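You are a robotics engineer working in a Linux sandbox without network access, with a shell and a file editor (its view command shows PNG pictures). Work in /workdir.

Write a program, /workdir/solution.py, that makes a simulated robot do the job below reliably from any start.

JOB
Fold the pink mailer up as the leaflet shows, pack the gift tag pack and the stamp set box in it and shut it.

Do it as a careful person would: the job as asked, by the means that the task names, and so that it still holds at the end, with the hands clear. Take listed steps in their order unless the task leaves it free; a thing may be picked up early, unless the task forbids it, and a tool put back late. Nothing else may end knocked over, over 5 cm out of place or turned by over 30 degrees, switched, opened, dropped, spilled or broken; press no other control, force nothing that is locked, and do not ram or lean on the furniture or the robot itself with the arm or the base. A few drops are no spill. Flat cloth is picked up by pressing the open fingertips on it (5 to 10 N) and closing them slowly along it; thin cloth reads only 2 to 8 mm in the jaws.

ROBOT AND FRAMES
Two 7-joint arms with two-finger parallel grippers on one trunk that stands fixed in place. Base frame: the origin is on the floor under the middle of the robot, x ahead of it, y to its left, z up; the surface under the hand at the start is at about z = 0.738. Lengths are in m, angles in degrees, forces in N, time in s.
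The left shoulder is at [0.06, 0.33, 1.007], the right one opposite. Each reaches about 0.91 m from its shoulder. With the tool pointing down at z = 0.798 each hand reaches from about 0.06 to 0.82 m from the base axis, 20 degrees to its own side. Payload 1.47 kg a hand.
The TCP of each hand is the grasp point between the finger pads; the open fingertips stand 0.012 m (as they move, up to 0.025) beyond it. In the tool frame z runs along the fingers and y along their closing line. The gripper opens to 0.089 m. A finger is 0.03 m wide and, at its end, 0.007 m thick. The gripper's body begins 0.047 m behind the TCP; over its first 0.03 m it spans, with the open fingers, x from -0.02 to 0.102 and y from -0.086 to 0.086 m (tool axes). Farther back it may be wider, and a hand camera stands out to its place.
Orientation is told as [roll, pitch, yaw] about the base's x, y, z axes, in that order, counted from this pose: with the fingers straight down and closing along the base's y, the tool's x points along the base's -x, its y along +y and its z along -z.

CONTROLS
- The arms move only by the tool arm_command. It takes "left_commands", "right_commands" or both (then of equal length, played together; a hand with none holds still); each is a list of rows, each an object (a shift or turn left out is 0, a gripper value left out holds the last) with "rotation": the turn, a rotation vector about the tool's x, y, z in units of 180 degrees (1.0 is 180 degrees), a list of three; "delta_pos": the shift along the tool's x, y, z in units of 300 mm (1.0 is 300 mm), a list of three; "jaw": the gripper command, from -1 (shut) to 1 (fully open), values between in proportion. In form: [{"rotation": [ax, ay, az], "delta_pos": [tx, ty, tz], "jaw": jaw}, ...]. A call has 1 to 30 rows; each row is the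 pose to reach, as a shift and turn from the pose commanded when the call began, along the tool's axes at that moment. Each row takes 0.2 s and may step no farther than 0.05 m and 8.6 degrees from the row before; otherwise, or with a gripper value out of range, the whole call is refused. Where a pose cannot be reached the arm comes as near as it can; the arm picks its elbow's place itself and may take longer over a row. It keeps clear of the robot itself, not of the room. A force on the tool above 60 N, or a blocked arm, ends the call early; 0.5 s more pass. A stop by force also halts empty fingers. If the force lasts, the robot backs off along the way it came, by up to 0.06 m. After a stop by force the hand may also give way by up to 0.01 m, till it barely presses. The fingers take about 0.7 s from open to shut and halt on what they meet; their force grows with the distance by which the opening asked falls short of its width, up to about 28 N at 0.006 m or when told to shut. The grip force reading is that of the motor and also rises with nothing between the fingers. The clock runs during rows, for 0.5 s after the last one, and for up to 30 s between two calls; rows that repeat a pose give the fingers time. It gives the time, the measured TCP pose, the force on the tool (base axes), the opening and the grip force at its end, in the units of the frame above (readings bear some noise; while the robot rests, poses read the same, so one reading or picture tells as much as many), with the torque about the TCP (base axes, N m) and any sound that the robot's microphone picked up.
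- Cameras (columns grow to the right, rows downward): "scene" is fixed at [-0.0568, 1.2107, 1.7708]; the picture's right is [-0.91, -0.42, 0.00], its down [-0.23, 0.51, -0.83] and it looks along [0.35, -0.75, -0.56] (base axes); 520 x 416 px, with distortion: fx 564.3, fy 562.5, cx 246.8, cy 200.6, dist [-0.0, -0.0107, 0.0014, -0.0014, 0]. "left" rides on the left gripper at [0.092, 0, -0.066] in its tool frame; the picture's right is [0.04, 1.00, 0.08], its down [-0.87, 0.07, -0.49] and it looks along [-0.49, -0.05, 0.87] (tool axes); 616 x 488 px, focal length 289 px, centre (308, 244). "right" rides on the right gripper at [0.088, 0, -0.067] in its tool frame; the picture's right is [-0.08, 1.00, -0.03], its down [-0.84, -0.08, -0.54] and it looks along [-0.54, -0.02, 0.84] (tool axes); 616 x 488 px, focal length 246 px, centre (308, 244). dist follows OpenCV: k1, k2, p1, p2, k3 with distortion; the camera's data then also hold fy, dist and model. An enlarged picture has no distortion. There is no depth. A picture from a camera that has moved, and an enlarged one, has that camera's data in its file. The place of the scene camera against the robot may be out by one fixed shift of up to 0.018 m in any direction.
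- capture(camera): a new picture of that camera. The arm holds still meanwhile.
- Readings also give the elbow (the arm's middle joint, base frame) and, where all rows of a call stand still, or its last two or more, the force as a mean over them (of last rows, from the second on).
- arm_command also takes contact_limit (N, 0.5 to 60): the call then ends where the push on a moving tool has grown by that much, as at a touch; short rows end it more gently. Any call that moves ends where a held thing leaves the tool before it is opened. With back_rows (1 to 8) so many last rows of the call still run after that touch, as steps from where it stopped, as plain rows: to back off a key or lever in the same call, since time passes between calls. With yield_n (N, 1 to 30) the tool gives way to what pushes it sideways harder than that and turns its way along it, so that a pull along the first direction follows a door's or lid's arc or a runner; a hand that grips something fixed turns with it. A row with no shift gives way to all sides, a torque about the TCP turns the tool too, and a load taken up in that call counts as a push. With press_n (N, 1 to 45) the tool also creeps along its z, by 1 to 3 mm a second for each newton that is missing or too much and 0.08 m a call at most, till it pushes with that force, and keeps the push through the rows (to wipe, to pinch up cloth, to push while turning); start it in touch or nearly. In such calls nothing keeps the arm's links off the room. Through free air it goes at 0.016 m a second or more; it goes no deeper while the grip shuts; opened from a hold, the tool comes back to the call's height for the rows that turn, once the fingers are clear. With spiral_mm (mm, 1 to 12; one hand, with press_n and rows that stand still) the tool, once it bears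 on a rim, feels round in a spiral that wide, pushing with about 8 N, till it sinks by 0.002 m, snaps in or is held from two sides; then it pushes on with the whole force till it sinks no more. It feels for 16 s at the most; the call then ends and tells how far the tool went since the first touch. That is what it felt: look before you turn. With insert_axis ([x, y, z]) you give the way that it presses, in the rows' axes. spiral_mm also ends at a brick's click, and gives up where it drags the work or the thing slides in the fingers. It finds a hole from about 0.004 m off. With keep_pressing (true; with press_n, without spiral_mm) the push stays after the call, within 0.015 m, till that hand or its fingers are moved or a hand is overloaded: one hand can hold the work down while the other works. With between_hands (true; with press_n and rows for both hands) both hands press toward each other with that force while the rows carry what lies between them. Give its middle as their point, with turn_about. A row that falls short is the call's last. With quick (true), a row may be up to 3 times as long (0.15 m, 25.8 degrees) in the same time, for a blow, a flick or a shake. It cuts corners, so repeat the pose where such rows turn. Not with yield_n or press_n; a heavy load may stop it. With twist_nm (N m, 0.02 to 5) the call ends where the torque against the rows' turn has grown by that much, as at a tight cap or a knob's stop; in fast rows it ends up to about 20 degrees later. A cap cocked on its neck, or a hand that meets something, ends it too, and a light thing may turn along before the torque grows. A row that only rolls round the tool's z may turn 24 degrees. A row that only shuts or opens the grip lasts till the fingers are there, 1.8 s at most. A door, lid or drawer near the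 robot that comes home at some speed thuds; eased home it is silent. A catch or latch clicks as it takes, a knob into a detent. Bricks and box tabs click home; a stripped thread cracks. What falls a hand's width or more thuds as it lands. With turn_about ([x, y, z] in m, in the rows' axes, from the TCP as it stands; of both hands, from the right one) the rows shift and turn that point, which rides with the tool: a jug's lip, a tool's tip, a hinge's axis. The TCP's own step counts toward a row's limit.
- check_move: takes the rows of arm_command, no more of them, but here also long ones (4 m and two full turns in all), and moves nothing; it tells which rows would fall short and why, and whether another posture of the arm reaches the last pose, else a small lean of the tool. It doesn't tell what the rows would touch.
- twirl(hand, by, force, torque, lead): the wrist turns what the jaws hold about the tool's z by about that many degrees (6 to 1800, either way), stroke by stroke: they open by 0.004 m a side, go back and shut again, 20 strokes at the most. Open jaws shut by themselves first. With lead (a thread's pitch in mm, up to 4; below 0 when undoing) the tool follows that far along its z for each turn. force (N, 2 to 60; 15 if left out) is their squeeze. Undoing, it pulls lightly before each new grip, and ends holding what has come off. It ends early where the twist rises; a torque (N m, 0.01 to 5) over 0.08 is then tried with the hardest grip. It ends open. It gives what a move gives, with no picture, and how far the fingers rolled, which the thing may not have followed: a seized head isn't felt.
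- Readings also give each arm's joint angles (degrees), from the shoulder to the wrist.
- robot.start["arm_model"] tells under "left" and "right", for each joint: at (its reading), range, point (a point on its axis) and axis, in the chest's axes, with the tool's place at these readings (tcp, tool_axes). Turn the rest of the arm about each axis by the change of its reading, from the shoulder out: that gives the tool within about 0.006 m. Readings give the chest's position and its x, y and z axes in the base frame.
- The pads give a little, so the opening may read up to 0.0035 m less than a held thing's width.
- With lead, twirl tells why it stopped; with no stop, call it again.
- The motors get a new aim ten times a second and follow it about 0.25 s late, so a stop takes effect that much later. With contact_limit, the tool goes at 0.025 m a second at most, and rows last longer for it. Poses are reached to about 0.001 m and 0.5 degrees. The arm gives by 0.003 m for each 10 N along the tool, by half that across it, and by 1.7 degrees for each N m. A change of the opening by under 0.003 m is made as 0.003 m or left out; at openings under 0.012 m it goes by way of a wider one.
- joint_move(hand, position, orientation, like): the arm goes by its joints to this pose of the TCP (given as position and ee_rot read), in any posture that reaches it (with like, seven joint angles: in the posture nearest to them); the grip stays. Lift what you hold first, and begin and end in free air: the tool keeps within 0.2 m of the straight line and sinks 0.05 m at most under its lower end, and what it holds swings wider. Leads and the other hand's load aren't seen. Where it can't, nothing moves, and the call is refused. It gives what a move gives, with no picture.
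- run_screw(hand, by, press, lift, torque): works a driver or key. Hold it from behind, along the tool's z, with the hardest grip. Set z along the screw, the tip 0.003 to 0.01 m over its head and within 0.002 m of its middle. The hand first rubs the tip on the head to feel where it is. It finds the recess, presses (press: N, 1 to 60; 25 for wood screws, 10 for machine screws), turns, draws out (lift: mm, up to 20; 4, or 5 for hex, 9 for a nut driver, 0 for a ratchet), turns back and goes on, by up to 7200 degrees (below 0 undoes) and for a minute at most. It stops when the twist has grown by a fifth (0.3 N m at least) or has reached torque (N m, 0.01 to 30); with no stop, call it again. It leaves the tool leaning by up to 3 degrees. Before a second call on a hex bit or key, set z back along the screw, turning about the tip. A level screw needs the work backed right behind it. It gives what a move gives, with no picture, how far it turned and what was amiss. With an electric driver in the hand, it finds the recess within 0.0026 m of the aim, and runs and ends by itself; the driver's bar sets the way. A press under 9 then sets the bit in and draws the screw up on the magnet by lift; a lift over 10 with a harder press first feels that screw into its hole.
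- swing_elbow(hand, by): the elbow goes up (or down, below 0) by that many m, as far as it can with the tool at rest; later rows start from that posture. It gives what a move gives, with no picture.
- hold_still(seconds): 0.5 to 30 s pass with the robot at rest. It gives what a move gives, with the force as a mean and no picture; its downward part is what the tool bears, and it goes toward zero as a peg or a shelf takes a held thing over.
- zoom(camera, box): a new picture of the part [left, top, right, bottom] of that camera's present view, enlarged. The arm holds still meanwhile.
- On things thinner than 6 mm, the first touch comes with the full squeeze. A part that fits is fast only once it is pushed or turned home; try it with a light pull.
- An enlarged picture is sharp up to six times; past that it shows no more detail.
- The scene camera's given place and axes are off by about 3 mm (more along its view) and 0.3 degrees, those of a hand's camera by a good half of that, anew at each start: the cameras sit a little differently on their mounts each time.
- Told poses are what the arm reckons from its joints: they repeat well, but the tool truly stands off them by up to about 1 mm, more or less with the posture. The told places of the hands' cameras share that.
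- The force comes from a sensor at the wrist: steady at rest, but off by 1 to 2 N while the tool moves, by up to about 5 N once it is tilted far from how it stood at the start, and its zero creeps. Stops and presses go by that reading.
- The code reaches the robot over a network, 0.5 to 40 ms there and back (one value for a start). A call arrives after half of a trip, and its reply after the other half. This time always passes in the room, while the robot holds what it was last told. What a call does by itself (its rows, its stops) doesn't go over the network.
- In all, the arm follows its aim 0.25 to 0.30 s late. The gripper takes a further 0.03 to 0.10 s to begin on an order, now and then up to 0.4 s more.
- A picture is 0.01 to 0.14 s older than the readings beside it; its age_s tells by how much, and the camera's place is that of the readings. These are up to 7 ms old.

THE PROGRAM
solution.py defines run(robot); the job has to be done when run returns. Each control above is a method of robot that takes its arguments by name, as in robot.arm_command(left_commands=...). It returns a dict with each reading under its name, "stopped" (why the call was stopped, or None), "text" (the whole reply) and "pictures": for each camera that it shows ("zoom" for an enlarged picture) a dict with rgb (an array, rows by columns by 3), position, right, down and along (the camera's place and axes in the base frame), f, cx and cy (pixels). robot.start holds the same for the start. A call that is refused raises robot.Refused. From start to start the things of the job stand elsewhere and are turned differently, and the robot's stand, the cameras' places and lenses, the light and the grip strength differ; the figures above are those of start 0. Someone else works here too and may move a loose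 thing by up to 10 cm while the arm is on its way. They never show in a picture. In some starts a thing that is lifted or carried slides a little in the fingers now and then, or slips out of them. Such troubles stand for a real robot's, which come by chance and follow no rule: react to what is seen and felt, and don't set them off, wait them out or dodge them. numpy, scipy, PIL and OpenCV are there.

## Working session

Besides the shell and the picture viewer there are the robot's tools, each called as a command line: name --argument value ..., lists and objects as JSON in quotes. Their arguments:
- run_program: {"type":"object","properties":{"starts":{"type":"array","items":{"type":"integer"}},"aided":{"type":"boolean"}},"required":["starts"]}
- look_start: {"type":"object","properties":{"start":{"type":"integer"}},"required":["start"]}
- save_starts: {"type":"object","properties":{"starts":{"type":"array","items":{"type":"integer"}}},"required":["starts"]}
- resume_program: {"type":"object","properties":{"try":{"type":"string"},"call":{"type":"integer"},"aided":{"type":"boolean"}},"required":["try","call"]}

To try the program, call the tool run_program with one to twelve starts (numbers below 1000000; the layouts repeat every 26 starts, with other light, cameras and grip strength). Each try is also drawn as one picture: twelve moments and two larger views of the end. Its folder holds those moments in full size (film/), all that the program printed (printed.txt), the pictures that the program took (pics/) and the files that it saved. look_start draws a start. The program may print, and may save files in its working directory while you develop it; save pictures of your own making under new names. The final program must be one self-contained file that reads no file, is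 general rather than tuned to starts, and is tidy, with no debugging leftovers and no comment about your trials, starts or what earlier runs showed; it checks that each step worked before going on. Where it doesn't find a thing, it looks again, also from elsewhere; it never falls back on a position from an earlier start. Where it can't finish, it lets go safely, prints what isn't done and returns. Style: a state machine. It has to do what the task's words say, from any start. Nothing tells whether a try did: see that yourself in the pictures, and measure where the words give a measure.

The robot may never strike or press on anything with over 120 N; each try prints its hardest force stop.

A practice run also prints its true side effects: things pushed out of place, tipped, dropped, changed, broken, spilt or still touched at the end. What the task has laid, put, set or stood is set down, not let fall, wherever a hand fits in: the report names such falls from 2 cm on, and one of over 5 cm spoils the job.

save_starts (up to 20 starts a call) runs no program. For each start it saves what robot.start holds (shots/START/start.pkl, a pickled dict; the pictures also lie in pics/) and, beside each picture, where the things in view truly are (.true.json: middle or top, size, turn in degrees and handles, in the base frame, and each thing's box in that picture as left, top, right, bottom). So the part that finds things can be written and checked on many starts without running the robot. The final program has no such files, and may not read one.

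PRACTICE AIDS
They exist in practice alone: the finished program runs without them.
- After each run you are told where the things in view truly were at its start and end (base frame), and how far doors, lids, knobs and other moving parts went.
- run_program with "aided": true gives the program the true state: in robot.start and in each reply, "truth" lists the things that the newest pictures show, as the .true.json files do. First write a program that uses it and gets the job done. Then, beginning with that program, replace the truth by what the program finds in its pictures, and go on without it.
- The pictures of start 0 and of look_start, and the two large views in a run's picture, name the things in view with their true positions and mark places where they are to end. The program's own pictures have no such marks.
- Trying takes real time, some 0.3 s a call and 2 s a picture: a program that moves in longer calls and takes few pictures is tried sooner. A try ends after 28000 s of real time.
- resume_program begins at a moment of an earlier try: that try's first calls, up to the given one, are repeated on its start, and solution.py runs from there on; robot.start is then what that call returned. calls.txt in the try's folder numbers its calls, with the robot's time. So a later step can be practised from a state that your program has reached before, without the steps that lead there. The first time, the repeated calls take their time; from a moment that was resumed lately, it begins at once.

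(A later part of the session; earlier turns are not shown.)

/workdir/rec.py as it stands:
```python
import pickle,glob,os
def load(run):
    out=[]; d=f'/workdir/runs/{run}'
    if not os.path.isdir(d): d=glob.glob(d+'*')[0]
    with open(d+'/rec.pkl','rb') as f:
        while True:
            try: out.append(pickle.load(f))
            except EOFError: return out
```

```bash
cd /workdir && sed -n 330,480p src/job.py; cat src/machine.py
```

```text
            return item.frame.pose(hand, 0, 0, z, 180, near=-5, jaw=item.width + jaw)
        item = self.locate(name)
        hand = 'right' if self.bench.from_base(item.frame.origin)[0] > 0 else 'left'
        for _ in range(3):
            self.hands.travel({hand: [at(200, 26)]})
            self.hands.travel({hand: [at(70, 26)] * 4})
            aim, item = item, find_item(self.eyes.views([hand]), name, self.frame.origin[2])
            self.items[name] = item; seen_item(self, name, item)
            if not item:
                raise Trouble(f'the {name} is no longer where it was')
            item.frame = aim.frame.moved(item.frame.origin, wrap(item.frame.heading - aim.frame.heading, 180))
            if np.abs(item.corners() - aim.corners()).max() < 25:
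                break
        self.go(hand, at(30, 26))
        if not self.go(hand, at(GRIP_HEIGHT + 3, 26), stride=5, contact_limit=8):
            raise Trouble(f'a finger met something beside the {name}')
        self.go(hand, *[at(GRIP_HEIGHT, -4)] * 3); st(self, 'gripped %.0f' % self.hands.reply[hand + '_finger_force'])
        if not -3 < self.hands.opening(hand) - item.width < 6:
            raise Trouble(f'the {name} is not between the fingers')
        self.load = hand, self.hands.pose[hand]
        return hand, item

    def set_down(self, hand, pose):
        """Lowers the item in this hand till it rests, which it should at this pose, and lets go of it."""
        self.go(hand, pose.but(-Z * 4), stride=4, contact_limit=4.5, holding=True); st(self, 'down %.0f' % (self.hands.pose[hand].point[2] - pose.point[2]))
        here = self.hands.pose[hand].but(Z, jaw=pose.jaw + 9)
        if here.point[2] > pose.point[2] + ITEM_HEIGHT + 3:
            raise Trouble('the item met something on its way down')
        self.load = None
        self.go(hand, here, here, here, here.but(Z * 100))

    def way_out(self, name):
        """The shift that takes this item out of the circle that the blank sweeps as it is turned."""
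        u, v, _ = self.edge.from_base(self.locate(name).corners()).T
        lack = np.sqrt(np.maximum((SWEEP + 8) ** 2 - (v - TURN_DEPTH) ** 2, 0)) - u * np.sign(u.sum())
        return self.edge.axes[:, 0] * np.sign(u.sum()) * max(lack.max(), 0)

    def clear(self, name):
        hand, item = self.take(name)
        held = self.hands.pose[hand]
        shift = self.way_out(name) + self.edge.axes[:, 0] * SIDE[hand] * 6
        self.go(hand, held.but(Z * 6), held.but(Z * 6 + shift), holding=True)
        self.set_down(hand, held.but(shift))
        self.items[name] = find_item(self.eyes.views([hand]), name, self.frame.origin[2])
        self.watch()

    def look_inside(self, hand, name):
        """Notes the item as packed where it lies in the mailer, clear of where the wings and the tuck flap go."""
        item = self.items[name] = find_item(self.eyes.views([hand]), name, self.frame.origin[2] + BOARD); seen_item(self, name, item)
        if item and (np.abs(self.frame.from_base(item.corners())[:, :2] - [0, -4]) < [73, 54]).all():
            self.packed[name] = self.frame.from_base(item.frame.origin)[0]

    def pack(self, name):
        self.leave_front_wall()
        hand, item = self.take(name)
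        held = self.hands.pose[hand]
        way = -1 if any(u * SIDE[hand] > 0 for u in self.packed.values()) else 1
        self.eyes.measure(self.eyes.views([OTHER[hand]]))
        self.eyes.filled = True

        def put(height, slid=0):
            return self.frame.pose(hand, way * (58 - item.width / 2), item.length / 2 - 48 - slid, GRIP_HEIGHT + height,
                                   180, out=-6 * way, near=-9, jaw=held.jaw)
        self.go(hand, held.but(Z * 80), put(82, -15), put(77), put(77), holding=True); st(self, 'above')
        carried = find_item(self.eyes.views([hand]), name, self.frame.origin[2] + 77); seen_item(self, name, carried)
        slid = (carried.frame.origin - put(77).point) @ self.frame.axes[:, 1] + 4 if carried else 0; log('slid %.1f' % slid)
        slid -= np.clip(slid, -3, 3)
        self.confirm(OTHER[hand])
        self.go(hand, put(72, slid), holding=True)
        self.set_down(hand, put(BOARD, slid))
        self.go(hand, *[self.frame.pose(hand, 0, -8, 125, 180, near=-3, jaw=70)] * 3)
        self.look_inside(hand, name)
        self.watch()

    # the lid

    def fold_tuck(self, pusher, most=122):
        def on_tuck(angle, u=44, jaw=0):
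            upright = self.frame.pose(pusher, u, -58, 178 + u * .36, 90, out=70, jaw=jaw)
            return upright.swung(self.frame.to_base([0, -58, 166.5]), self.frame.axes[:, 0] * -angle)
        self.hold(OTHER[pusher], 80)
        self.hands.travel({pusher: [on_tuck(0, 130, 70)] * 2})
        self.go(pusher, on_tuck(0, jaw=70), *[on_tuck(0)] * 3); st(self, 'tuck gripped')
        self.go(pusher, *map(on_tuck, np.linspace(0, most, 12))); st(self, 'tuck folded')
        rest = most * 0.54
        self.go(pusher, *map(on_tuck, np.linspace(most, rest, 5)), *[on_tuck(rest, jaw=40)] * 2, on_tuck(rest, 130, 40))
        self.watch({'tuck flap': 62})

    def fold_wing(self, pusher):
        def tip(u, v, jaw=0):
            return self.frame.pose(pusher, u, v - 56, 118, 90, out=90, jaw=jaw, spot=(0, 0, -1))
        self.hold(OTHER[pusher], 80)
        self.hands.travel({pusher: [tip(165, 0), tip(150, -40)]})
        self.go(pusher, tip(112, -40), tip(112, -5), tip(107, 14, 25), tip(95, 28, 50), tip(77, 34, 60)); st(self, 'wing up')
        self.go(pusher, tip(55, 27, 50), tip(45, 18, 30), *[tip(45, 11, 13)] * 2); st(self, 'wing pinched')
        self.hands.wait(3)
        self.go(pusher, tip(50, 25, 45), tip(75, 30, 50), tip(120, 30, 50))
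        self.watch({f'{pusher} lid wing': 92})

    def shut(self):
        """Closes the lid with the tuck flap caged between the fingers, against the other hand as a stop."""
        pusher, holder = self.nearer_first(self.bench.origin)
        self.hold(self.holder or pusher)
        self.leave_front_wall()

        def behind(u, v, z):
            place = Frame(self.frame.to_base([SIDE[holder] * u, v, 0]), self.frame.heading - SIDE[holder] * 24)
            return place.pose(holder, 0, 0, z, 180, out=55, spot=(15.5, 0, 0))

        def cage(lid, tuck, near=0, lift=0, jaw=None):
            v = 104.6 * sin(lid) + 30 * sin(lid + tuck) - 1.5 * cos(lid + tuck)
            z = 104.6 * cos(lid) + 30 * cos(lid + tuck) + 1.5 * sin(lid + tuck)
            jaw = jaw or (v * cos(lid) - z * sin(lid) + 1.5) / cos(lid + near)
            return self.frame.pose(pusher, 0, v - 54, z + 62.3 + lift, 270, near=near, jaw=jaw, spot=(0, 0, 1))

        def top(v, z, jaw=75, near=-5):
            return self.frame.pose(pusher, 0, v, z, 270, near=near, jaw=jaw, spot=(0, 0, -1))
        self.hands.travel({holder: [behind(190, -20, 170), behind(170, -90, 120), *[behind(120, -90, 60)] * 2]})
        self.confirm(pusher)
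        self.go(holder, behind(0, -80, 35), behind(0, -57, 35)); st(self, 'behind')
        self.hands.travel({pusher: [self.lookout(pusher).but(jaw=65), *[cage(0, 60, lift=45, jaw=65)] * 2]})
        self.go(pusher, cage(-2, 60, jaw=65), cage(3, 85, jaw=65), cage(10, 105, jaw=55), cage(12, 107), stride=15); st(self, 'caged')
        self.go(pusher, cage(20, 112), cage(32, 118), cage(45, 123, -5), stride=15); st(self, 'half')
        self.go(pusher, cage(58, 125, -10), stride=15); st(self, 'over')
        self.go(pusher, cage(69, 122, -12), stride=10); st(self, 'entered')
        self.go(pusher, top(-4, 76), stride=3); st(self, 'in')
        self.go(pusher, top(-3, 65), stride=10); st(self, 'down')
        self.go(pusher, top(-2, 90), top(35, 90, 0, 0)); st(self, 'up')
        self.hands.press(pusher, top(35, 64, 0, 0), 10); st(self, 'pressed %.0f' % self.frame.from_base(self.hands.pose[pusher].point)[2])
        self.hands.lift(pusher)
        self.go(pusher, top(35, 130, 0, 0))
        self.go(holder, behind(0, -80, 35), behind(120, -90, 110))
        self.watch({'lid': 91, 'tuck flap': 90})

    # letting go

    def let_go(self):
        """Puts back what is carried, opens the fingers and draws both hands back and up."""
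        if self.load and self.hands.opening(self.load[0]) > self.load[1].jaw + 1:
            hand, taken = self.load
            rise = max(self.hands.pose[hand].point[2] - taken.point[2], 0)
            self.go(hand, self.hands.pose[hand].but(Z * (80 - rise)), taken.but(Z * 80), taken.but(Z * 25))
            self.set_down(hand, taken)
        self.load = self.holder = None
        for hand in HANDS:
            self.hands.draw_back(hand, self.frame.origin[2] + 200)


# ---------------------------------------------------------------- the state machine

class State(enum.Enum):
    """The job's steps in their order, and the state that follows a trouble."""
    SURVEY = 'finding the mailer'
    LINE_UP = "laying it at the table's edge"
    FRONT_WALL = 'folding the front wall'
    BACK_WALL = 'folding the back wall'
    EARS = 'folding the ears in'
    SIDE_WALLS = 'rolling the side walls'
    PACK = 'packing the items'
    FLAPS = 'folding the tuck flap and the wings'
    SHUT = 'shutting the lid'
    DONE = 'done'
    RECOVER = 'letting go and looking again'


MOST_VISITS = 12


class Job(Worker):
    """Each state checks what was last seen, works on what is amiss, if anything, and names the next state."""

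    def __init__(self, robot):
        super().__init__(robot)
        self.step, self.latched = State.SURVEY, set()

    def on_survey(self):
        self.survey()
        return State.LINE_UP

    def lined_up(self):
        return abs(wrap(self.edge.heading + 180 - self.frame.heading)) < 5 and 22 < self.overhang(114.4) < 38

    def cleared(self):
        """Moves one item that is in the blank's way.  Returns whether none was."""
        for name in ITEMS:
            if self.way_out(name).any():
                self.clear(name)
                return False
        return True

    def on_line_up(self):
        if self.lined_up():
            return State.FRONT_WALL
        if self.cleared():
            self.line_up()
        return State.LINE_UP

    def on_front_wall(self):
        if self.angle('front wall') > 72:
            return State.BACK_WALL
        if not self.lined_up():
            return State.LINE_UP
        self.fold_front_wall()
        return State.FRONT_WALL

    def on_back_wall(self):
        if self.angle('back wall') > 78:
            return State.EARS
        if abs(wrap(self.edge.heading - self.frame.heading)) < 6 and 22 < self.overhang(-273) < 85:
            self.fold_back_wall()
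        else:
            self.turn_round()
        return State.BACK_WALL

    def on_ears(self):
        for hand in self.nearer_first(self.bench.origin)[::-1]:
            if min(self.angle(f'{hand} front ear'), self.angle(f'{hand} back ear')) < 55:
                self.fold_ears(hand)
                return State.EARS
        return State.SIDE_WALLS

    def on_side_walls(self):
        for hand in self.nearer_first(self.bench.origin):
            if hand not in self.latched:
                if self.roll_side_wall(hand):
                    self.latched.add(hand)
                self.watch()
                return State.SIDE_WALLS
        self.hold(self.holder or hand)
        return State.PACK

    def on_pack(self):
        for name in ITEMS:
            if name not in self.packed:
                self.pack(name)
                return State.PACK
        return State.FLAPS

    def on_flaps(self):
        hands = self.nearer_first(self.bench.origin)
        if self.angle('tuck flap') < 40:
            self.fold_tuck(hands[0])
            return State.FLAPS
        for hand in hands:
            if self.angle(f'{hand} lid wing') < 75:
                self.fold_wing(hand)
                return State.FLAPS
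        return State.SHUT

    def on_shut(self):
        if self.angle('lid') > 85:
            return State.DONE
        self.shut()
        return State.SHUT

    def on_recover(self):
        self.let_go()
        if self.step is not State.SURVEY:
            self.items = dict.fromkeys(ITEMS)
            self.watch()
        return self.step


def run(robot):
    job, state, visits = Job(robot), State.SURVEY, collections.Counter()
    while state is not State.DONE and visits[state] < MOST_VISITS:
        visits[state] += 1
        if state is not State.RECOVER:
            job.step = state
        try:
            state = getattr(job, f'on_{state.name.lower()}')(); guard(job, state, visits)
        except (Trouble, robot.Refused) as trouble:
            print(f'While {state.value}: {trouble}'); st(job, 'TROUBLE %s: %s' % (where(trouble), str(trouble)[:160]), True)
            state = State.RECOVER
    if state is State.DONE:
        print('The mailer is folded, packed and shut.'); log('DONE')
        return
    with contextlib.suppress(Trouble, robot.Refused):
        job.let_go()
    steps = list(State)
    print('Not done:', ', '.join(step.value for step in steps[steps.index(job.step):steps.index(State.DONE)]))
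```

```bash
cd /workdir && cat src/model.py src/eyes.py
```

```text
# ---------------------------------------------------------------- the mailer's shape

BOARD = 3.0
HUB = np.array([0, -45.6, 0])   # middle of the circle round the flat blank
SWEEP = 233                     # radius of that circle
CORE = 88                       # radius of the part round the hub on which a fingertip finds room

# Straight stretches of the flat blank's rim that a fingertip can push on, each with its outward normal.
RIMS = [(np.array([side * u, v, 0]), normal * [side, 1, 0]) for u, v, normal in (
    (182, 49.5, Y), (182, -49.5, -Y), (71.5, -236, X), (133.8, 82, X), (127.4, -178, X)) for side in (-1, 1)]


def lay_out_panels():
    """Each panel's parent and outline on the flat blank; an outline begins and ends on its crease."""
    def across(*half):
        return [*half, *[(-u, v) for u, v in half[::-1]]]

    def along(*half):
        return [*half, *[(u, -v) for u, v in half[::-1]]]

    ear = [(84.9, 56.5), (129.5, 56.5), (133.8, 61), (133.8, 96.4), (109.4, 110.5), (84.9, 112)]
    wing = [(77, 116.6), (88, 118.6), (100, 126.6), (113, 140.7), (127.4, 161), (127.4, 194), (77, 211.6)]
    panels = {'floor': (None, across((88.3, 54), (88.3, -54))),
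              'front wall': ('floor', across((84.9, 54), (84.9, 114.4), (11, 114.4), (7, 105))),
              'back wall': ('floor', across((84.9, -54), (84.9, -114.8))),
              'lid': ('back wall', across((77, -114.8), (77, -219.4))),
              'tuck flap': ('lid', across((71.5, -219.4), (71.5, -252), (65, -267), (50, -273)))}
    for hand, side in SIDE.items():
        for name, parent, outline, way in (
                ('front ear', 'front wall', ear, 1), ('back ear', 'back wall', ear, -1), ('lid wing', 'lid', wing, -1),
                ('outer wall', 'floor', along((88.3, 54.7), (149.4, 54.7)), 1),
                ('wall top', f'{hand} outer wall', along((149.4, 51), (156.1, 51)), 1),
                ('inner wall', f'{hand} wall top', along((156.1, 50.5), (213.5, 47.5)), 1)):
            panels[f'{hand} {name}'] = parent, [(side * u, way * v) for u, v in outline]
    return {name: (parent, np.array([(u, v, BOARD / 2) for u, v in outline])) for name, (parent, outline) in panels.items()}


def cut_edges(outline):
    """Tells for the edge that leads to each corner whether it is cut rather than creased."""
    creases = np.array([(other[0] + other[-1]) / 2 for parent, other in PANELS.values() if parent])
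    return [np.linalg.norm(creases - middle, axis=1).min() > 3.2 for middle in (outline + np.roll(outline, 1, 0)) / 2]


PANELS = lay_out_panels()
CUT = {name: cut_edges(outline) for name, (_, outline) in PANELS.items()}


def folded(frame, angles):
    """Each panel's outline and normal in the base frame, with its creases folded up by these angles."""
    placed, shape = {None: (frame.axes, frame.origin)}, {}
    for name, (parent, outline) in PANELS.items():
        axes, origin = placed[parent]
        if angles.get(name):
            crease = outline[0] - outline[-1]
            crease *= np.sign(np.cross(crease, outline[2] - outline[0])[2]) / np.linalg.norm(crease)
            fold = rotation(crease * angles[name])
            axes, origin = axes @ fold, origin + axes @ (outline[0] - fold @ outline[0])
        placed[name] = axes, origin
        shape[name] = origin + outline @ axes.T, axes[:, 2]
    return shape


# Each item's colours, as weights of red, green and blue: its border, then the emblem on its white label.
ITEMS = {'gift tag pack': (((0.5, 0, -0.5), (0, 1, -1)), (-0.5, 1, -0.5)),
         'stamp set box': (((-1, 0.5, 0.5), (-1.2, 1.2, 0)), (1, -0.5, -0.5))}
ITEM_HEIGHT = 17
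CONTENTS = grid([-64, 64], [-52, 48], [BOARD, BOARD + ITEM_HEIGHT]).reshape(-1, 3)
PLACE = {'x': 20, 'y': 20, 'heading': 8}


class Item:
    """A small box whose length lies along the v axis of its frame."""

    def __init__(self, x, y, z, heading, width, length):
        self.values = np.array([x, y, z, heading, width, length], float)
        self.frame, self.width, self.length = Frame([x, y, z], heading), width, length

    def corners(self):
        return self.frame.to_base(grid([-0.5, 0.5], [-0.5, 0.5], [0, 1]).reshape(-1, 3) * [self.width, self.length, ITEM_HEIGHT])


def item_outlines(view, name):
    """Outlines, in pixels, of whatever has this item's border round its emblem."""
    borders, emblem = ITEMS[name]
    rgb = cv2.GaussianBlur(view.rgb, (3, 3), 0.6)
    border = np.min([tint(rgb, weights) for weights in borders], 0)
    marked = tint(rgb, emblem) > 0.15
    for level in (0.08, 0.16):
        blobs = cv2.dilate(np.uint8(border > level), np.ones((5, 5)))
        for blob in cv2.findContours(blobs, cv2.RETR_EXTERNAL, cv2.CHAIN_APPROX_SIMPLE)[0]:
            blob = cv2.convexHull(blob)
            if cv2.contourArea(blob) < 250:
                continue
            inside = cv2.fillConvexPoly(np.zeros_like(blobs), blob, 1) > 0
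            rim = inside & (border > max(0.07, 0.33 * np.percentile(border[inside], 95)))
            if 30 < rim.sum() < 0.6 * inside.sum() and (marked & inside & ~rim).sum() > 0.008 * inside.sum():
                yield cv2.convexHull(cv2.findNonZero(np.uint8(rim)))[:, 0].astype(float)


def fit_item(view, outline, guess, spreads):
    """The item near the guess that fills this outline best, and by how many mm it misses."""
    ways = np.array([cos(np.arange(0, 360, 7.5)), sin(np.arange(0, 360, 7.5))])
    pixel = np.linalg.norm(guess.frame.origin - view.origin) / view.focal

    def misses(values):
        return ((view.project(Item(*values).corners()) @ ways).max(0) - (outline @ ways).max(0) - 0.5) * pixel
    values = least_squares(lambda values: np.r_[misses(values) / 3, (values - guess.values) / spreads], guess.values).x
    return Item(*values), np.abs(misses(values)).mean()


def find_item(views, name, height):
    """The item as it lies at this height, from the view that shows it best, or None."""
    found = []
    for view in views:
        for outline in item_outlines(view, name):
            low, high = (np.float32(view.meet(outline, z)[:, :2]) for z in (height, height + ITEM_HEIGHT))
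            area, common = cv2.intersectConvexConvex(cv2.convexHull(low), cv2.convexHull(high))
            if not 2000 < area < 8000:
                continue
            middle, sides, angle = cv2.minAreaRect(common)
            guess = Item(*middle, height, wrap(angle + 90 * (sides[1] > sides[0]), 180), *sorted(sides))
            item, miss = fit_item(view, outline, guess, [30, 30, 0.1, 30, 30, 30])
            cut_off = np.isnan(view.sample(view.pink, item.corners()[None])).any()
            if miss < 3 and 36 < item.width < 62 and 1.45 < item.length / item.width < 2.1:
                found.append((miss + 3 * cut_off + np.linalg.norm(item.frame.origin - view.origin) / 300, len(found), item))
    return min(found)[2] if found else None


class Eyes:
    """Keeps track of where the mailer is and how far each crease is folded."""

    def __init__(self, robot, hands):
        self.robot, self.hands = robot, hands; self.misfit = 0
        self.cameras = {hand: Camera(hand) for hand in HANDS}
        self.state, self.touches, self.filled = {'z': NOMINAL_TABLE}, [], False

    def views(self, hands):
        return [View(self.robot.capture(camera=hand)['pictures'][hand], self.cameras[hand], self.hands) for hand in hands]

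    def expect(self, frame=None, angles=()):
        if frame:
            self.state.update(x=frame.origin[0], y=frame.origin[1], heading=wrap(frame.heading))
        self.state.update(angles)

    def find_flat(self, views):
        state = fit(views, find_blank(views, self.state['z']), {**PLACE, 'z': 15}, (0.125, 0.25, 0.5))
        if mismatch(views, state) > 0.15:
            raise Trouble('the flat mailer is not to be seen')
        self.state = state

    def calibrate(self, views):
        """Learns the errors of the cameras from several views of the flat blank."""
        if max(mismatch([view], self.state) for view in views) > 0.15:
            raise Trouble('the mailer has been moved')
        spreads = {(camera, i): spread for camera in self.cameras.values() for i, spread in enumerate(CAMERA_SPREAD)}
        self.state = fit(views, self.state, {**PLACE, 'z': 10, **spreads}, (0.25, 1))
        for camera in self.cameras.values():
            camera.error = np.array([self.state.pop((camera, i)) for i in range(len(CAMERA_SPREAD))])

    def touched(self, height):
        """Takes the table's height from where the fingers have met it."""
        self.touches.append(height)
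        for camera in self.cameras.values():
            camera.rise += np.median(self.touches) - self.state['z']
        self.state['z'] = np.median(self.touches)

    def measure(self, views, panels=()):
        """Measures the mailer's place and the angles of these panels.  Returns how far it was from its expected place."""
        for searching in (False, True):
            state = search_near(views, self.state) if searching else self.state
            for view in views if self.filled else ():
                view.hide(frame_of(state).to_base(CONTENTS))
            loose = {**PLACE, **{wall: 5 for wall in ('front wall', 'back wall') if state.get(wall, 0) > 20}}
            state = fit(views, state, loose, (0.125, 0.25, 0.5))
            for panel in panels:
                state = best_of(views, [({**state, panel: state[panel] + change}, min(abs(change), 30) / 2)
                                        for change in range(-150, 151, 10) if -60 < state[panel] + change < 115])
            state = fit(views, state, {**loose, **dict.fromkeys(panels, 6)}, (0.25, 0.5, 1) if panels else (1,))
            misfit = mismatch(views, state); self.misfit = misfit
            if misfit < 0.2:
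                break
        else:
            raise Trouble('the mailer does not look as it should')
        moved = np.linalg.norm(frame_of(state).to_base(CONTENTS) - frame_of(self.state).to_base(CONTENTS), axis=1).max()
        self.state = {**state, 'heading': wrap(state['heading'])}
        return moved
```

```bash
cd /workdir && cat src/vision.py; cat src/shim.py; cat mk.sh calls.py brief.sh; ls runs | tail -12
```

```text
# ---------------------------------------------------------------- seeing

NOMINAL_TABLE = 740.0
MAGENTA = (0.5, -1, 0.5)
FOOT = 5.5                      # height over its crease from which a standing wall shows
CAMERA_SPREAD = (1.5, 1.5, 2.5, 0.17, 0.17, 0.17, 0.5)    # its shift, its turn and the pixels by which pink bleeds


def grid(*ranges):
    return np.stack(np.meshgrid(*ranges, indexing='ij'), -1)


def gripper_blocks(jaw):
    """Blocks round the fingers, links, body, wrist and camera of a hand, each as points in the tool's frame."""
    half = jaw / 2
    blocks = [((-18, 18), (half - 2, half + 16), (-25, 27)), ((-18, 18), (2 - half, -half - 16), (-25, 27)),
              ((-18, 18), (-62 - half / 2, 62 + half / 2), (-60, -15)), ((-38, 38), (-54, 54), (-150, -45)),
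              ((-60, 60), (-60, 60), (-330, -150)), ((25, 115), (-25, 25), (-125, -60))]
    return [grid(*[np.linspace(*span, 5) for span in block]).reshape(-1, 3) for block in blocks]


def tint(rgb, weights):
    return rgb @ np.float32(weights) / np.maximum(rgb.mean(-1), 0.28)


class Camera:
    """What has been learnt about a hand's camera: its colour cast and the error of its told place."""

    def __init__(self, hand):
        self.hand, self.neutral, self.error, self.rise = hand, None, np.zeros(len(CAMERA_SPREAD)), 0


class View:
    """One picture of a hand's camera."""

    def __init__(self, picture, camera, hands):
        self.camera, self.focal, self.centre = camera, picture['f'], np.array([picture['cx'], picture['cy']]) - 0.5
        self.told = (np.array(picture['position']) * 1000 + Z * camera.rise,
                     np.array([picture[axis] for axis in ('right', 'down', 'along')]))
        self.correct(camera.error)
        self.free, self.sizes = np.ones(picture['rgb'].shape[:2], bool), {}
        for hand in HANDS:
            tcp, axes = hands.measured(hand)
            for block in gripper_blocks(hands.opening(hand))[:4 if hand == camera.hand else None]:
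                self.hide(tcp + block @ axes.T)
        self.rgb = picture['rgb'].astype(np.float32) + 8
        if camera.neutral is None:
            upper = cv2.blur(self.rgb, (5, 5))[:len(self.rgb) // 2].reshape(-1, 3)
            magenta = tint(upper, MAGENTA)
            camera.neutral = np.median(upper[magenta < np.percentile(magenta, 20) + 0.06], 0)
        self.rgb /= camera.neutral
        magenta = tint(self.rgb, MAGENTA)
        coloured = magenta[self.free & (magenta > 0.11)]
        level = np.median(coloured) if len(coloured) > 500 else 0.2
        self.pink = np.clip((magenta / level - 0.5) / 0.6 + 0.5, 0, 1).astype(np.float32)

    def correct(self, error):
        origin, axes = self.told
        self.origin, self.axes, self.bleed = origin + error[:3] @ axes, rotation(error[3:6]) @ axes, error[6]

    def hide(self, points):
        """Leaves the part of the picture that these points span out of all comparisons."""
        points = points[(points - self.origin) @ self.axes[2] > 5]
        if len(points):
            hull = cv2.convexHull(self.project(points).astype(np.int32))
            self.free, self.sizes = cv2.fillConvexPoly(np.uint8(self.free), hull, 0) > 0, {}

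    def project(self, points):
        local = (points - self.origin) @ self.axes.T
        return self.centre + self.focal * local[..., :2] / np.maximum(local[..., 2:], 5)

    def meet(self, pixels, height):
        """Where the rays of these pixels meet a level plane."""
        rays = np.c_[(pixels - self.centre) / self.focal, np.ones(len(pixels))] @ self.axes
        return self.origin + rays * (height - self.origin[2]) / np.minimum(rays[:, 2:], -0.05)

    def shrunk(self, scale):
        if scale not in self.sizes:
            self.sizes[scale] = shrunk(self.pink, scale), shrunk(np.float32(self.free), scale) > 0.97
        return self.sizes[scale]

    def sample(self, image, points):
        """The image's values at a grid of points; NaN where they are out of sight."""
        image = image.astype(np.float32)
        image[~self.free] = np.nan
        return cv2.remap(image, self.project(points).astype(np.float32), None, cv2.INTER_LINEAR,
                         borderValue=(np.nan,) * 3)


def frame_of(state):
    return Frame([state['x'], state['y'], state['z']], state['heading'])


def drawn(view, shape, scale):
    """How pink the view, shrunk by scale, would be with the mailer in this shape.  Cut edges are not pink."""
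    def pixels(points):
        return np.round(((view.project(points) + 0.5) * 2 * scale - 0.5) * 16).astype(np.int32)
    canvas = np.zeros([2 * round(size * scale) for size in view.free.shape], np.uint8)
    for name in sorted(shape, key=lambda name: -np.linalg.norm(shape[name][0].mean(0) - view.origin)):
        outline, normal = shape[name]
        facing = np.sign(normal @ (view.origin - outline[0]))
        near = outline + normal * facing * BOARD / 2
        face, back = pixels(np.array([near, 2 * outline - near]))
        for i, cut in enumerate(CUT[name]):
            cv2.fillConvexPoly(canvas, np.array([face[i - 1], face[i], back[i], back[i - 1]]), 0 if cut else 255, shift=4)
        cv2.fillPoly(canvas, [face], 255, shift=4)
        if facing < 0 and PANELS[name][0] == 'floor':
            cv2.fillConvexPoly(canvas, pixels(np.r_[near[[0, -1]] - Z * BOARD, near[[-1, 0]] + Z * FOOT]), 0, shift=4)
    pink = shrunk(canvas, 0.5) / 255
    return pink + 1.6 * (view.bleed * scale - 0.25) * pink * (1 - pink)


def shrunk(image, scale):
    size = [round(size * scale) for size in image.shape[::-1]]
    return cv2.GaussianBlur(cv2.resize(image, size, interpolation=cv2.INTER_AREA).astype(np.float32), (5, 5), 1)


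def fit(views, state, spreads, scales=(0.125, 0.25, 0.5, 1)):
    """Adjusts the values named in spreads, each trusted to about that much, till the mailer covers what is pink.

    A name (camera, index) stands for a part of that camera's error.
    """
    names, spread = list(spreads), np.array(list(spreads.values()), float)
    first = np.array([name[0].error[name[1]] if isinstance(name, tuple) else state[name] for name in names], float)

    def pictures(values, scale):
        trial = {**state, **dict(zip(names, values))}
        shape = folded(frame_of(trial), trial)
        for view in views:
            view.correct(np.array([trial.get((view.camera, i), error) for i, error in enumerate(view.camera.error)]))
        return np.concatenate([drawn(view, shape, scale).ravel() for view in views])

    values = first.copy()
    for scale in scales:
        seen, free = (np.concatenate([view.shrunk(scale)[i].ravel() for view in views]) for i in (0, 1))
        steps = np.diag(np.minimum(spread, 0.7 / scale))
        for _ in range(6):
            now = pictures(values, scale)
            band = np.flatnonzero(free & (now > 0.03) & (now < 0.97))
            slopes = np.array([(pictures(values + step, scale)[band] - pictures(values - step, scale)[band])
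                               / (2 * step.max()) for step in steps])
            misfit = seen[band] - now[band]
            weighted = slopes / (1 + (misfit * scale / 0.3) ** 2) * 2
            change = np.linalg.solve(weighted @ slopes.T + np.diag(spread ** -2),
                                     weighted @ misfit + (first - values) / spread ** 2)
            values += change
            if np.all(np.abs(change) < 0.4 * steps.max(0)):
                break
    pictures(values, scales[0])
    return {**state, **dict(zip(names, values))}


def compared(views, state, scale):
    """For each view how pink it should be, how pink it is and where it is not hidden."""
    shape = folded(frame_of(state), state)
    return [(drawn(view, shape, scale), *view.shrunk(scale)) for view in views]


def mismatch(views, state):
    """The share of the mailer in this state that is at odds with the views."""
    wrong = whole = 0
    for due, seen, free in compared(views, state, 0.25):
        near = cv2.dilate(due, np.ones((15, 15))) > 0.5
        wrong += np.sum(free & near & (np.abs(due - seen) > 0.5))
        whole += np.sum(free & (due > 0.5))
    return (wrong + 10) / (whole + 10)


def best_of(views, choices, scale=0.5):
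    """Of these (state, penalty) pairs the state that suits the views best."""
    def cost(choice):
        return choice[1] + sum(np.sum((due - seen)[free] ** 2) for due, seen, free in compared(views, choice[0], scale))
    return min(choices, key=cost)[0]


def search_near(views, state):
    """The rough state of a mailer that has been shifted or turned."""
    for shifts, turns in ((range(-120, 121, 40), range(-180, 180, 15)), (range(-28, 29, 14), range(-12, 13, 6))):
        trials = [{**state, 'x': state['x'] + x, 'y': state['y'] + y, 'heading': state['heading'] + turn}
                  for x, y, turn in itertools.product(shifts, shifts, turns)]
        state = best_of(views, [(trial, 0) for trial in trials], 0.125)
    return state


def find_blank(views, table):
    """Searches the whole table for the flat blank.  Returns its rough state."""
    cell = 5
    xs, ys = np.arange(50, 1050, cell), np.arange(-700, 700, cell)
    votes = np.array([view.sample(view.pink, grid(xs, ys, [table + BOARD])[:, :, 0]) - 0.5 for view in views])
    evidence = np.float32(np.nansum(votes, 0) / np.maximum(np.isfinite(votes).sum(0), 1))
    reach, found = SWEEP // cell + 5, []
    for heading in range(-180, 180, 4):
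        frame = Frame(Frame([0, 0, 0], heading).to_base(-HUB), heading)
        template = np.zeros((2 * reach + 1,) * 2, np.float32)
        for outline, _ in folded(frame, {}).values():
            cv2.fillPoly(template, [np.round(outline[:, 1::-1] / cell + reach).astype(np.int32)], 1)
        template = 2 * template - cv2.dilate(template, np.ones((7, 7)))
        _, score, _, (column, row) = cv2.minMaxLoc(cv2.matchTemplate(evidence, template, cv2.TM_CCORR))
        found.append((score, xs[row + reach] + frame.origin[0], ys[column + reach] + frame.origin[1], heading))
    _, x, y, heading = max(found)
    return {'x': x, 'y': y, 'z': table, 'heading': heading}


def find_edge(views, hub):
    """The table's near edge, as a frame that lies on it opposite the hub and heads into the table, or None."""
    depths, found = np.arange(-380, -90, 2.0), []
    for heading in np.arange(-30, 30.1, 0.5):
        points = Frame(hub, heading).to_base(grid(np.arange(-350, 351, 7.0), depths, [0])[:, :, 0])
        steps = []
        for view in views:
            colour = view.sample(view.rgb, points)
            colour[~(view.sample(view.pink, points) < 0.5) | (colour[..., 1] < 0.45) | (points[..., 0] < 235)] = np.nan
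            steps.append(np.abs(colour[:, 4:] - colour[:, :-4]).sum(-1))
        steps = np.concatenate(steps)
        seen = np.isfinite(steps).sum(0) > 40
        strength = np.nanpercentile(steps[:, seen], 30, axis=0)
        found += [(value, depth, heading) for value, depth in zip(strength - np.median(strength), depths[2:-2][seen])]
    edge, found = None, [line for line in found if line[0] > 0.06]
    while found:
        strength, depth, heading = max(found)
        edge = Frame(Frame(hub, heading).to_base([0, depth, 0]), heading)
        found = [line for line in found if line[0] > 0.3 * strength and line[1] > depth + 14]
    return edge



# ---- development only: record replies, replay them up to a resumed call
import pickle as _pk, os as _os, time as _time
class _Shim:
    def __init__(self, robot, old, upto):
        self._r = robot; self.Refused = robot.Refused; self._old = []; self._n = 0
        self._f = open('rec.pkl', 'wb')
        if old:
            with open(f'/workdir/runs/{old}/rec.pkl', 'rb') as f:
                self._old = [_pk.load(f) for _ in range(upto + 1)]
        self.start = self._old.pop(0)[1] if old else robot.start
        self._put('start', self.start)
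    def _put(self, name, r): _pk.dump((name, r), self._f); self._f.flush()
    def __getattr__(self, name):
        def call(**kw):
            self._n += 1; CALL[0] = self._n
            if self._old:
                n, r = self._old.pop(0)
                assert n == name, f'replay differs at call {self._n}: {n} vs {name}'
                if not self._old: log('=== RESUMED')
            else:
                try: r = getattr(self._r, name)(**kw)
                except self.Refused as e: r = str(e)
            self._put(name, r)
            if isinstance(r, str): raise self.Refused(r)
            if 'truth' in r: TRUTH[0] = r; ALL.update({k: {**v, 'call': self._n} for k, v in truth(r).items()})
            return r
        return call
_run = run
def run(robot):
    t0 = _time.time()
    try: _run(_Shim(robot, *RESUME))
    except Exception as e:
        import traceback; log('EXC', repr(e), [f'{f.name}:{f.lineno}' for f in traceback.extract_tb(e.__traceback__)])
    finally: log('real time %.0f' % (_time.time() - t0))
#!/bin/bash
# mk.sh "files" [try call]
cd /workdir; cat $1 src/shim.py > solution.py
if [ -n "$2" ]; then echo "RESUME = ('$2', $3)" >> solution.py; else echo "RESUME = (None, 0)" >> solution.py; fi
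python3 -c "import ast;ast.parse(open('solution.py').read())"
import sys; from vt import *
L=merged(load(sys.argv[1]))
for k in range(int(sys.argv[2]),int(sys.argv[3])+1):
    n,r=L[k]; H=FH(r); s=''
    if n=='capture': continue
    for h in HANDS:
        if len(sys.argv)>4 and h[0] not in sys.argv[4]: continue
        t,a=H.measured(h); s+=' %s tip%s rot%s F%s w%.0f'%(h[0],(t+a[:,2]*finger_reach(H.opening(h))).round(1),np.round(r[h+'_ee_rot']).astype(int),H.force(h),H.opening(h))
        if len(sys.argv)>4 and 'j' in sys.argv[4]: s+=' %s'%np.round(r[h+'_joint angles']).astype(int)
    print(k,r['time_s'],s,*[l[:300] for l in r['text'].split('\n') if l and not l.startswith(('left_', 'right_', 'chest', 'time_s', 'left joints', 'right joints', 'the forces', 'force', 'mean'))])
#!/bin/bash
# brief.sh RUNPREFIX : only the notable lines of each log
cd /workdir; for d in runs/$1*; do echo "== $d"; (if grep -q RESUMED $d/log.txt; then sed -n '/RESUMED/,$p' $d/log.txt; else cat $d/log.txt; fi) | grep -E "^edge|TROUBLE|EXC|DONE|ERR|mis0|None|held 1[0-9][0-9]|pressed|entered|thud|down -?[0-9]|^slid|real time" | sed -e 's/-0\b/0/g' -e 's/e([-0-9 ]*)//g' -e 's/ t0//' -e '/TROUBLE/!s/ M([-0-9 ]*) -\?[0-9]*//' -e 's/^ *//' -e 's/ [0-9]*s / /' | cut -c1-230 | tr '\n' '|'; echo; done
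036_start10
037_start1
037_start10
037_start6
038_start10
040_start6
041_start6
042_start6
043_start0
043_start1
043_start2
043_start3
```

```bash
cd /workdir && cat vt.py; ls; python3 -c "
import pickle
s=pickle.load(open('shots/0/start.pkl','rb'))
import pprint
pprint.pprint(s['arm_model'],width=200,compact=True)
print([k for k in s])
"
```

```text
import sys,time,pickle,json,glob,numpy as np,cv2,math
sys.path.insert(0,'/workdir')
from rec import load
G=globals(); exec(''.join(open('/workdir/src/'+f+'.py').read() for f in ('head','motion','model','vision','eyes')),G)
np.set_printoptions(precision=1,suppress=True,linewidth=200)
class FH(Hands):
    def __init__(s,r): s.reply=r
def true_pose(things):
    """pose from all pivots that lie in the floor's plane"""
    T={t['name'].replace('pink mailer ',''):t for t in things}
    ref={'pink mailer':(0,0),'front wall':(0,54),'back wall':(0,-54),'left outer wall':(88.3,0),'right outer wall':(-88.3,0)}
    flat=lambda n:abs(T.get(n,{}).get('now',9))<.6
    if flat('back wall'): ref['lid']=(0,-114.8); ref['tuck flap']=(0,-219.4)
    for n,s in (('left',1),('right',-1)):
        if flat(n+' outer wall'): ref[n+' wall top']=(s*149.4,0); ref[n+' inner wall']=(s*156.1,0)
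    A=[];B=[]
    for n,p in ref.items():
        if n in T: A.append(complex(*p)); q=T[n].get('pivot',T[n]['centre']); B.append(complex(q[0],q[1])*1000)
    if 'pink mailer' not in T: return None
    m=T['pink mailer']; A=np.array(A);B=np.array(B)
    r=((B-B.mean())*(A-A.mean()).conj()).sum()+3300*np.exp(1j*math.radians(m['yaw']-180)); r/=abs(r); o=(B-r*A).mean()
    return dict(x=o.real,y=o.imag,z=(sum(m['foot_top_z'])+m['centre'][2])/3*1000-1.6,heading=wrap(math.degrees(np.angle(r))+90))
def err(s,t): return np.array([s['x']-t['x'],s['y']-t['y'],s['z']-t['z'],wrap(s['heading']-t['heading'])])
def merged(L):
    last={}; out=[]
    for n,r in L:
        if isinstance(r,dict): last={**last,**r}
        out.append((n,last))
    return out
b.sh
brief.sh
cal.py
calls.py
evalm.py
lg.sh
log.txt
ls1.py
ls2.py
ls3.py
lsim.py
mk.sh
mont.py
old
ortho.py
outline.py
pics
rec.py
replay.py
runs
series.py
sheet.py
shots
show.py
solution.py
src
start0
vt.py
{'left': {'at': [44.66, -8.24, -15.59, 116.75, -2.34, 71.16, -150.09],
          'axis': [[0.0, 0.0, -1.0], [0.7029, 0.7113, 0.0], [0.102, -0.1007, -0.9897], [0.4878, 0.8721, -0.0385], [-0.8201, 0.4729, 0.3222], [0.4996, 0.8663, 0.0001], [-0.0008, 0.0004, 1.0]],
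          'point': [[0.06, 0.33, 0.0], [0.06, 0.33, 0.0], [0.0301, 0.3595, 0.29], [0.0756, 0.3344, 0.2972], [0.3797, 0.1627, 0.2602], [0.3797, 0.1627, 0.2602], [0.4456, 0.1247, 0.1633]],
          'range': [[-175.0, 175.0], [-116.0, 118.0], [-175.0, 175.0], [-3.0, 181.0], [-175.0, 175.0], [-95.0, 178.0], [-175.0, 175.0]],
          'slides': [False, False, False, False, False, False, False],
          'tcp': [0.4458, 0.1246, 0.0135],
          'tool_axes': [[-1.0, 0.0011, -0.0008], [0.0011, 1.0, -0.0004], [0.0008, -0.0004, -1.0]]},
 'right': {'at': [86.52, -42.45, -54.17, 123.6, -33.26, 85.42, -136.14],
           'axis': [[0.0, 0.0, 1.0], [-0.9982, 0.0608, 0.0], [-0.041, -0.6737, 0.7379], [-0.5479, 0.6328, 0.5472], [0.7187, 0.6908, -0.0793], [-0.693, 0.721, 0.0006], [0.0, 0.0008, -1.0]],
           'point': [[0.06, -0.33, 0.0], [0.06, -0.33, 0.0], [0.048, -0.5274, 0.2162], [0.0918, -0.5073, 0.2369], [0.3712, -0.2978, 0.2744], [0.3712, -0.2978, 0.2744], [0.426, -0.2451, 0.1774]],
           'range': [[-175.0, 175.0], [-116.0, 118.0], [-175.0, 175.0], [-3.0, 181.0], [-175.0, 175.0], [-95.0, 178.0], [-175.0, 175.0]],
           'slides': [False, False, False, False, False, False, False],
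           'tcp': [0.426, -0.245, 0.0276],
           'tool_axes': [[-1.0, 0.0, 0.0], [0.0, 1.0, 0.0008], [0.0, 0.0008, -1.0]]}}
['stopped', 'text', 'time_s', 'left_position', 'left_ee_rot', 'left_wrist_force', 'left_moment', 'left_grip_width', 'left_finger_force', 'left_joint angles', 'left_elbow', 'right_position', 'right_ee_rot', 'right_wrist_force', 'right_moment', 'right_grip_width', 'right_finger_force', 'right_joint angles', 'right_elbow', 'chest position', 'chest axes', 'pictures', 'arm_model']
```

```bash
cd /workdir && ./brief.sh 043; ls runs/043_start0 runs/043_start0/film; for i in 0 1 2 3 4 5 6 7 8 9 10 11 12 26 27; do python3 -c "
import pickle
s=pickle.load(open('shots/$i/start.pkl','rb'))
print($i, s['left_joint angles'], s['right_joint angles'], s['left_elbow'], s['right_elbow'])
"; done
```

```text
== runs/043_start0
edge [329.8 -54.5 737.2] -10.0|#14 down -3 R:w53.2|#77 held 154 L:F(-1 -5 8) R:F(2 3 23) fw=151 lfe=-44 rfe=-44|#108 held 152 L:F(-2 -3 12) R:F(3 -2 23) bw=148 lbe=-28 rbe=-28|#143 TROUBLE fold_ears>travel>move: stopped in row 4 (right hand): the arm was blocked (forearm on something outside); the commanded pose is now the measured one M(491 -83 740) -10 bw=79 fw=88 lbe=81 lfe=86 llw=0 low=0 lwt=1 lid=1|#166 TROUBLE fold_ears>travel>move: stopped in row 5 (right hand): the arm was blocked (forearm on something outside); the commanded pose is now the measured one L:F(0 0 0) M(491 -83 740) -10 bw=79 fw=88 lbe=81 lfe=86 low=0 lwt=1 |#189 TROUBLE fold_ears>travel>move: stopped in row 5 (right hand): the arm was blocked (forearm on something outside); the commanded pose is now the measured one M(492 -83 740) -10 bw=79 fw=88 lbe=81 lfe=86 low=0 lwt=1 rbe=-12 rfe|EXC RuntimeError('guard EARS') ['run:1347', 'run:1305', 'guard:98']|real time 374|
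== runs/043_start1
edge [322.6 -49.9 738.6] -12.5|#14 down -2 L:w49.3|#64 held 154 L:F(-2 -3 8) R:F(3 2 24) fw=151 lfe=-45 rfe=-45|#97 held 151 L:F(-2 -2 12) R:F(5 -2 23) bw=149 lbe=-32 rbe=-32|#155 pressed 64 R:F(2 -5 19) bw=88 riw=92 rwt=87|#182 pressed 65 L:F(-2 -5 15) R:F(1 1 0) liw=94 lwt=85|slid -5.0|#204 down 1 L:w49.0|slid -1.7|#222 down 3 R:w42.2|#280 entered L:F(1 -2 -1) R:F(0 3 7) R:w43.5 lid=68 tf=123|#285 pressed 60 R:F(0 -1 7) lid=91 tf=88|DONE|real time 740|
== runs/043_start2
edge [328.6 -97.3 743.9] -10.5|#14 down -1 R:w49.0|#22 see ERR(-3 0 -2) 0|#77 held 151 L:F(-2 -6 10) R:F(4 1 23) fw=147 lfe=-29 rfe=-29|#108 held 151 L:F(-2 -4 11) R:F(6 -3 21) bw=150 lbe=-36 rbe=-36|#143 TROUBLE fold_ears>travel>move: stopped in row 5 (right hand): the arm was blocked (forearm on something outside); the commanded pose is now the measured one M(485 -127 746) -11 bw=80 fw=88 lbe=82 lfe=85 low=0 lwt=1 rbe=-17 rf|#167 TROUBLE fold_ears>go>move: stopped in row 8 (right hand): the arm was blocked (forearm on something outside); the commanded pose is now the measured one M(485 -126 746) -11 bw=80 fw=88 lbe=82 lfe=85 low=0 lwt=1 lid=0 rbe=-17 |#215 pressed 65 R:F(2 -6 18) bw=88 riw=92 rwt=88 hardest press of base, trunk or arm so far: 92 N stops so far: 3|#226 see ERR(-3 0 0) 0|#241 pressed 65 L:F(-4 -7 17) R:F(0 2 2) hardest press of base, trunk or arm so far: 92 N stops so far: 3|slid -1.3|#264 TROUBLE pack>confirm>measure: the mailer does not look as it should L:w50.0 M(485 -128 746) -11 bw=89 fw=89 lbe=90 lfe=90 liw=98 llw=1 low=90 lwt=81 lid=1 riw=92 rwt=88 tf=1 hardest press of base, trunk or arm so far: 92 N st|#266 down -1 L:w50.0 hardest press of base, trunk or arm so far: 92 N stops so far: 3|EXC RuntimeError('guard PACK') ['run:1347', 'run:1305', 'guard:98']|real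 time 579|
== runs/043_start3
edge [300.8  30.6 748.7] 15.0|#44 held 151 L:F(-3 5 22) R:F(1 -6 9) fw=147 lfe=-28 rfe=-28|#85 see bw=67/30? lbe=-52/0 rbe=-50/0 mis0.09|#88 see mis0.11|#92 TROUBLE fold_back_wall>go>move: the right hand fell short of its place L:F(-5 -2 23) R:F(6 6 27) M(541 86 746) 16 bw=22 fw=87 lbe=0 lfe=-13 liw=0 llw=-5 low=0 lwt=0 lid=142 rbe=0 rlw=-8 tf=1|#110 see mis0.08|#113 see ERR(-4 0 0) 0 mis0.09|#116 see ERR(9 -15 0) 6 mis0.11|#116 TROUBLE fold_ears>hold>confirm: the mailer has been moved M(483 76 746) 15 bw=21 fw=88 lbe=0 lfe=-13 liw=0 llw=-6 low=0 lwt=0 lid=87 rfe=-13 row=0 tf=-1|#126 see mis0.14|#129 see ERR(-6 1 0) 0 mis0.09|#132 see ERR(9 -16 0) 6 mis0.11|#132 TROUBLE fold_ears>hold>confirm: the mailer has been moved M(486 74 746) 15 bw=21 fw=88 lbe=0 lfe=-13 liw=0 llw=-6 low=0 lwt=0 lid=87 rfe=-13 row=0 tf=-1|#142 see mis0.14|EXC RuntimeError('guard EARS') ['run:1347', 'run:1305', 'guard:98']|real time 242|
runs/043_start0:
calls.txt
film
film.png
log.txt
pics
printed.txt
rec.pkl
solution.py

runs/043_start0/film:
00_0s.png
01_18s.png
02_37s.png
03_56s.png
04_74s.png
05_92s.png
06_118s.png
07_140s.png
08_171s.png
09_204s.png
10_240s.png
11_280s.png
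0 [44.7, -8.2, -15.6, 116.7, -2.3, 71.2, -150.1] [86.5, -42.4, -54.2, 123.6, -33.3, 85.4, -136.1] [0.0759, 0.334, 1.304] [0.0921, -0.507, 1.244]
1 [6.8, 14.0, 22.3, 96.5, -5.6, 70.6, -149.6] [80.8, -48.2, -57.9, 125.7, -39.3, 86.1, -142.8] [0.175, 0.2959, 1.2799] [0.0718, -0.5342, 1.223]
2 [30.0, -5.3, 0.2, 108.5, 0.0, 76.7, -149.8] [70.1, -33.4, -50.6, 121.2, -25.5, 82.4, -151.9] [0.082, 0.3168, 1.304] [0.0531, -0.4691, 1.27]
3 [-64.7, -21.7, 55.2, 126.0, 19.3, 67.9, 161.0] [10.9, 5.7, 19.5, 107.8, -2.0, 66.8, -148.9] [0.0649, 0.239, 1.2901] [0.1331, -0.2978, 1.2939]
4 [35.7, -10.0, 4.0, 113.4, 0.7, 76.5, -140.6] [-63.3, -28.9, 41.2, 120.5, 18.8, 82.4, 151.5] [0.0588, 0.3269, 1.3051] [0.0429, -0.2188, 1.283]
5 [24.8, -0.5, 8.5, 109.1, 0.1, 71.4, -146.8] [79.2, -46.6, -58.8, 119.4, -38.4, 89.3, -149.0] [0.1011, 0.302, 1.3001] [0.0681, -0.5288, 1.228]
6 [-59.1, -26.8, 43.3, 124.5, 18.6, 76.4, 156.5] [29.7, 3.7, 6.3, 107.4, -0.4, 69.0, -143.9] [0.0399, 0.227, 1.286] [0.1189, -0.29, 1.296]
7 [51.6, -15.9, -25.1, 123.2, -7.1, 71.3, -150.4] [66.4, -20.1, -39.0, 127.0, -13.4, 69.4, -146.2] [0.056, 0.3711, 1.3021] [0.0652, -0.4001, 1.2961]
8 [-56.1, -25.2, 41.1, 122.3, 16.7, 77.7, 158.5] [-30.3, -32.1, 2.1, 114.3, 1.1, 97.6, 151.8] [0.0391, 0.2369, 1.2889] [-0.0349, -0.2719, 1.2831]
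9 [70.7, -30.9, -42.3, 127.4, -20.7, 77.3, -142.6] [-43.2, -15.1, 3.2, 113.6, 0.9, 81.5, 139.8] [0.055, 0.452, 1.278] [0.0429, -0.31, 1.3039]
10 [62.6, -43.9, -35.0, 126.2, -23.5, 92.0, -144.9] [-66.6, -41.5, 25.0, 138.2, 16.4, 81.1, 130.0] [0.0069, 0.4969, 1.2479] [0.0169, -0.176, 1.2579]
11 [35.1, -10.0, 4.3, 109.6, 0.7, 80.4, -140.7] [-68.1, -30.5, 42.2, 118.0, 20.0, 85.9, 148.3] [0.0582, 0.3259, 1.305] [0.0501, -0.21, 1.2791]
12 [66.5, -14.0, -36.2, 115.9, -8.5, 75.7, -146.7] [89.4, -40.4, -50.2, 119.3, -29.9, 89.3, -132.6] [0.0761, 0.3699, 1.3021] [0.0991, -0.495, 1.252]
26 [-8.5, 26.2, 28.1, 83.7, -12.6, 73.2, -159.2] [91.1, -38.5, -51.5, 118.1, -29.2, 88.4, -132.5] [0.233, 0.3311, 1.2489] [0.1039, -0.486, 1.257]
27 [30.7, -3.1, 0.4, 114.3, 0.1, 68.7, -148.9] [-61.5, -22.0, 42.9, 115.5, 15.0, 81.2, 156.9] [0.0911, 0.311, 1.302] [0.0561, -0.2479, 1.2929]
```

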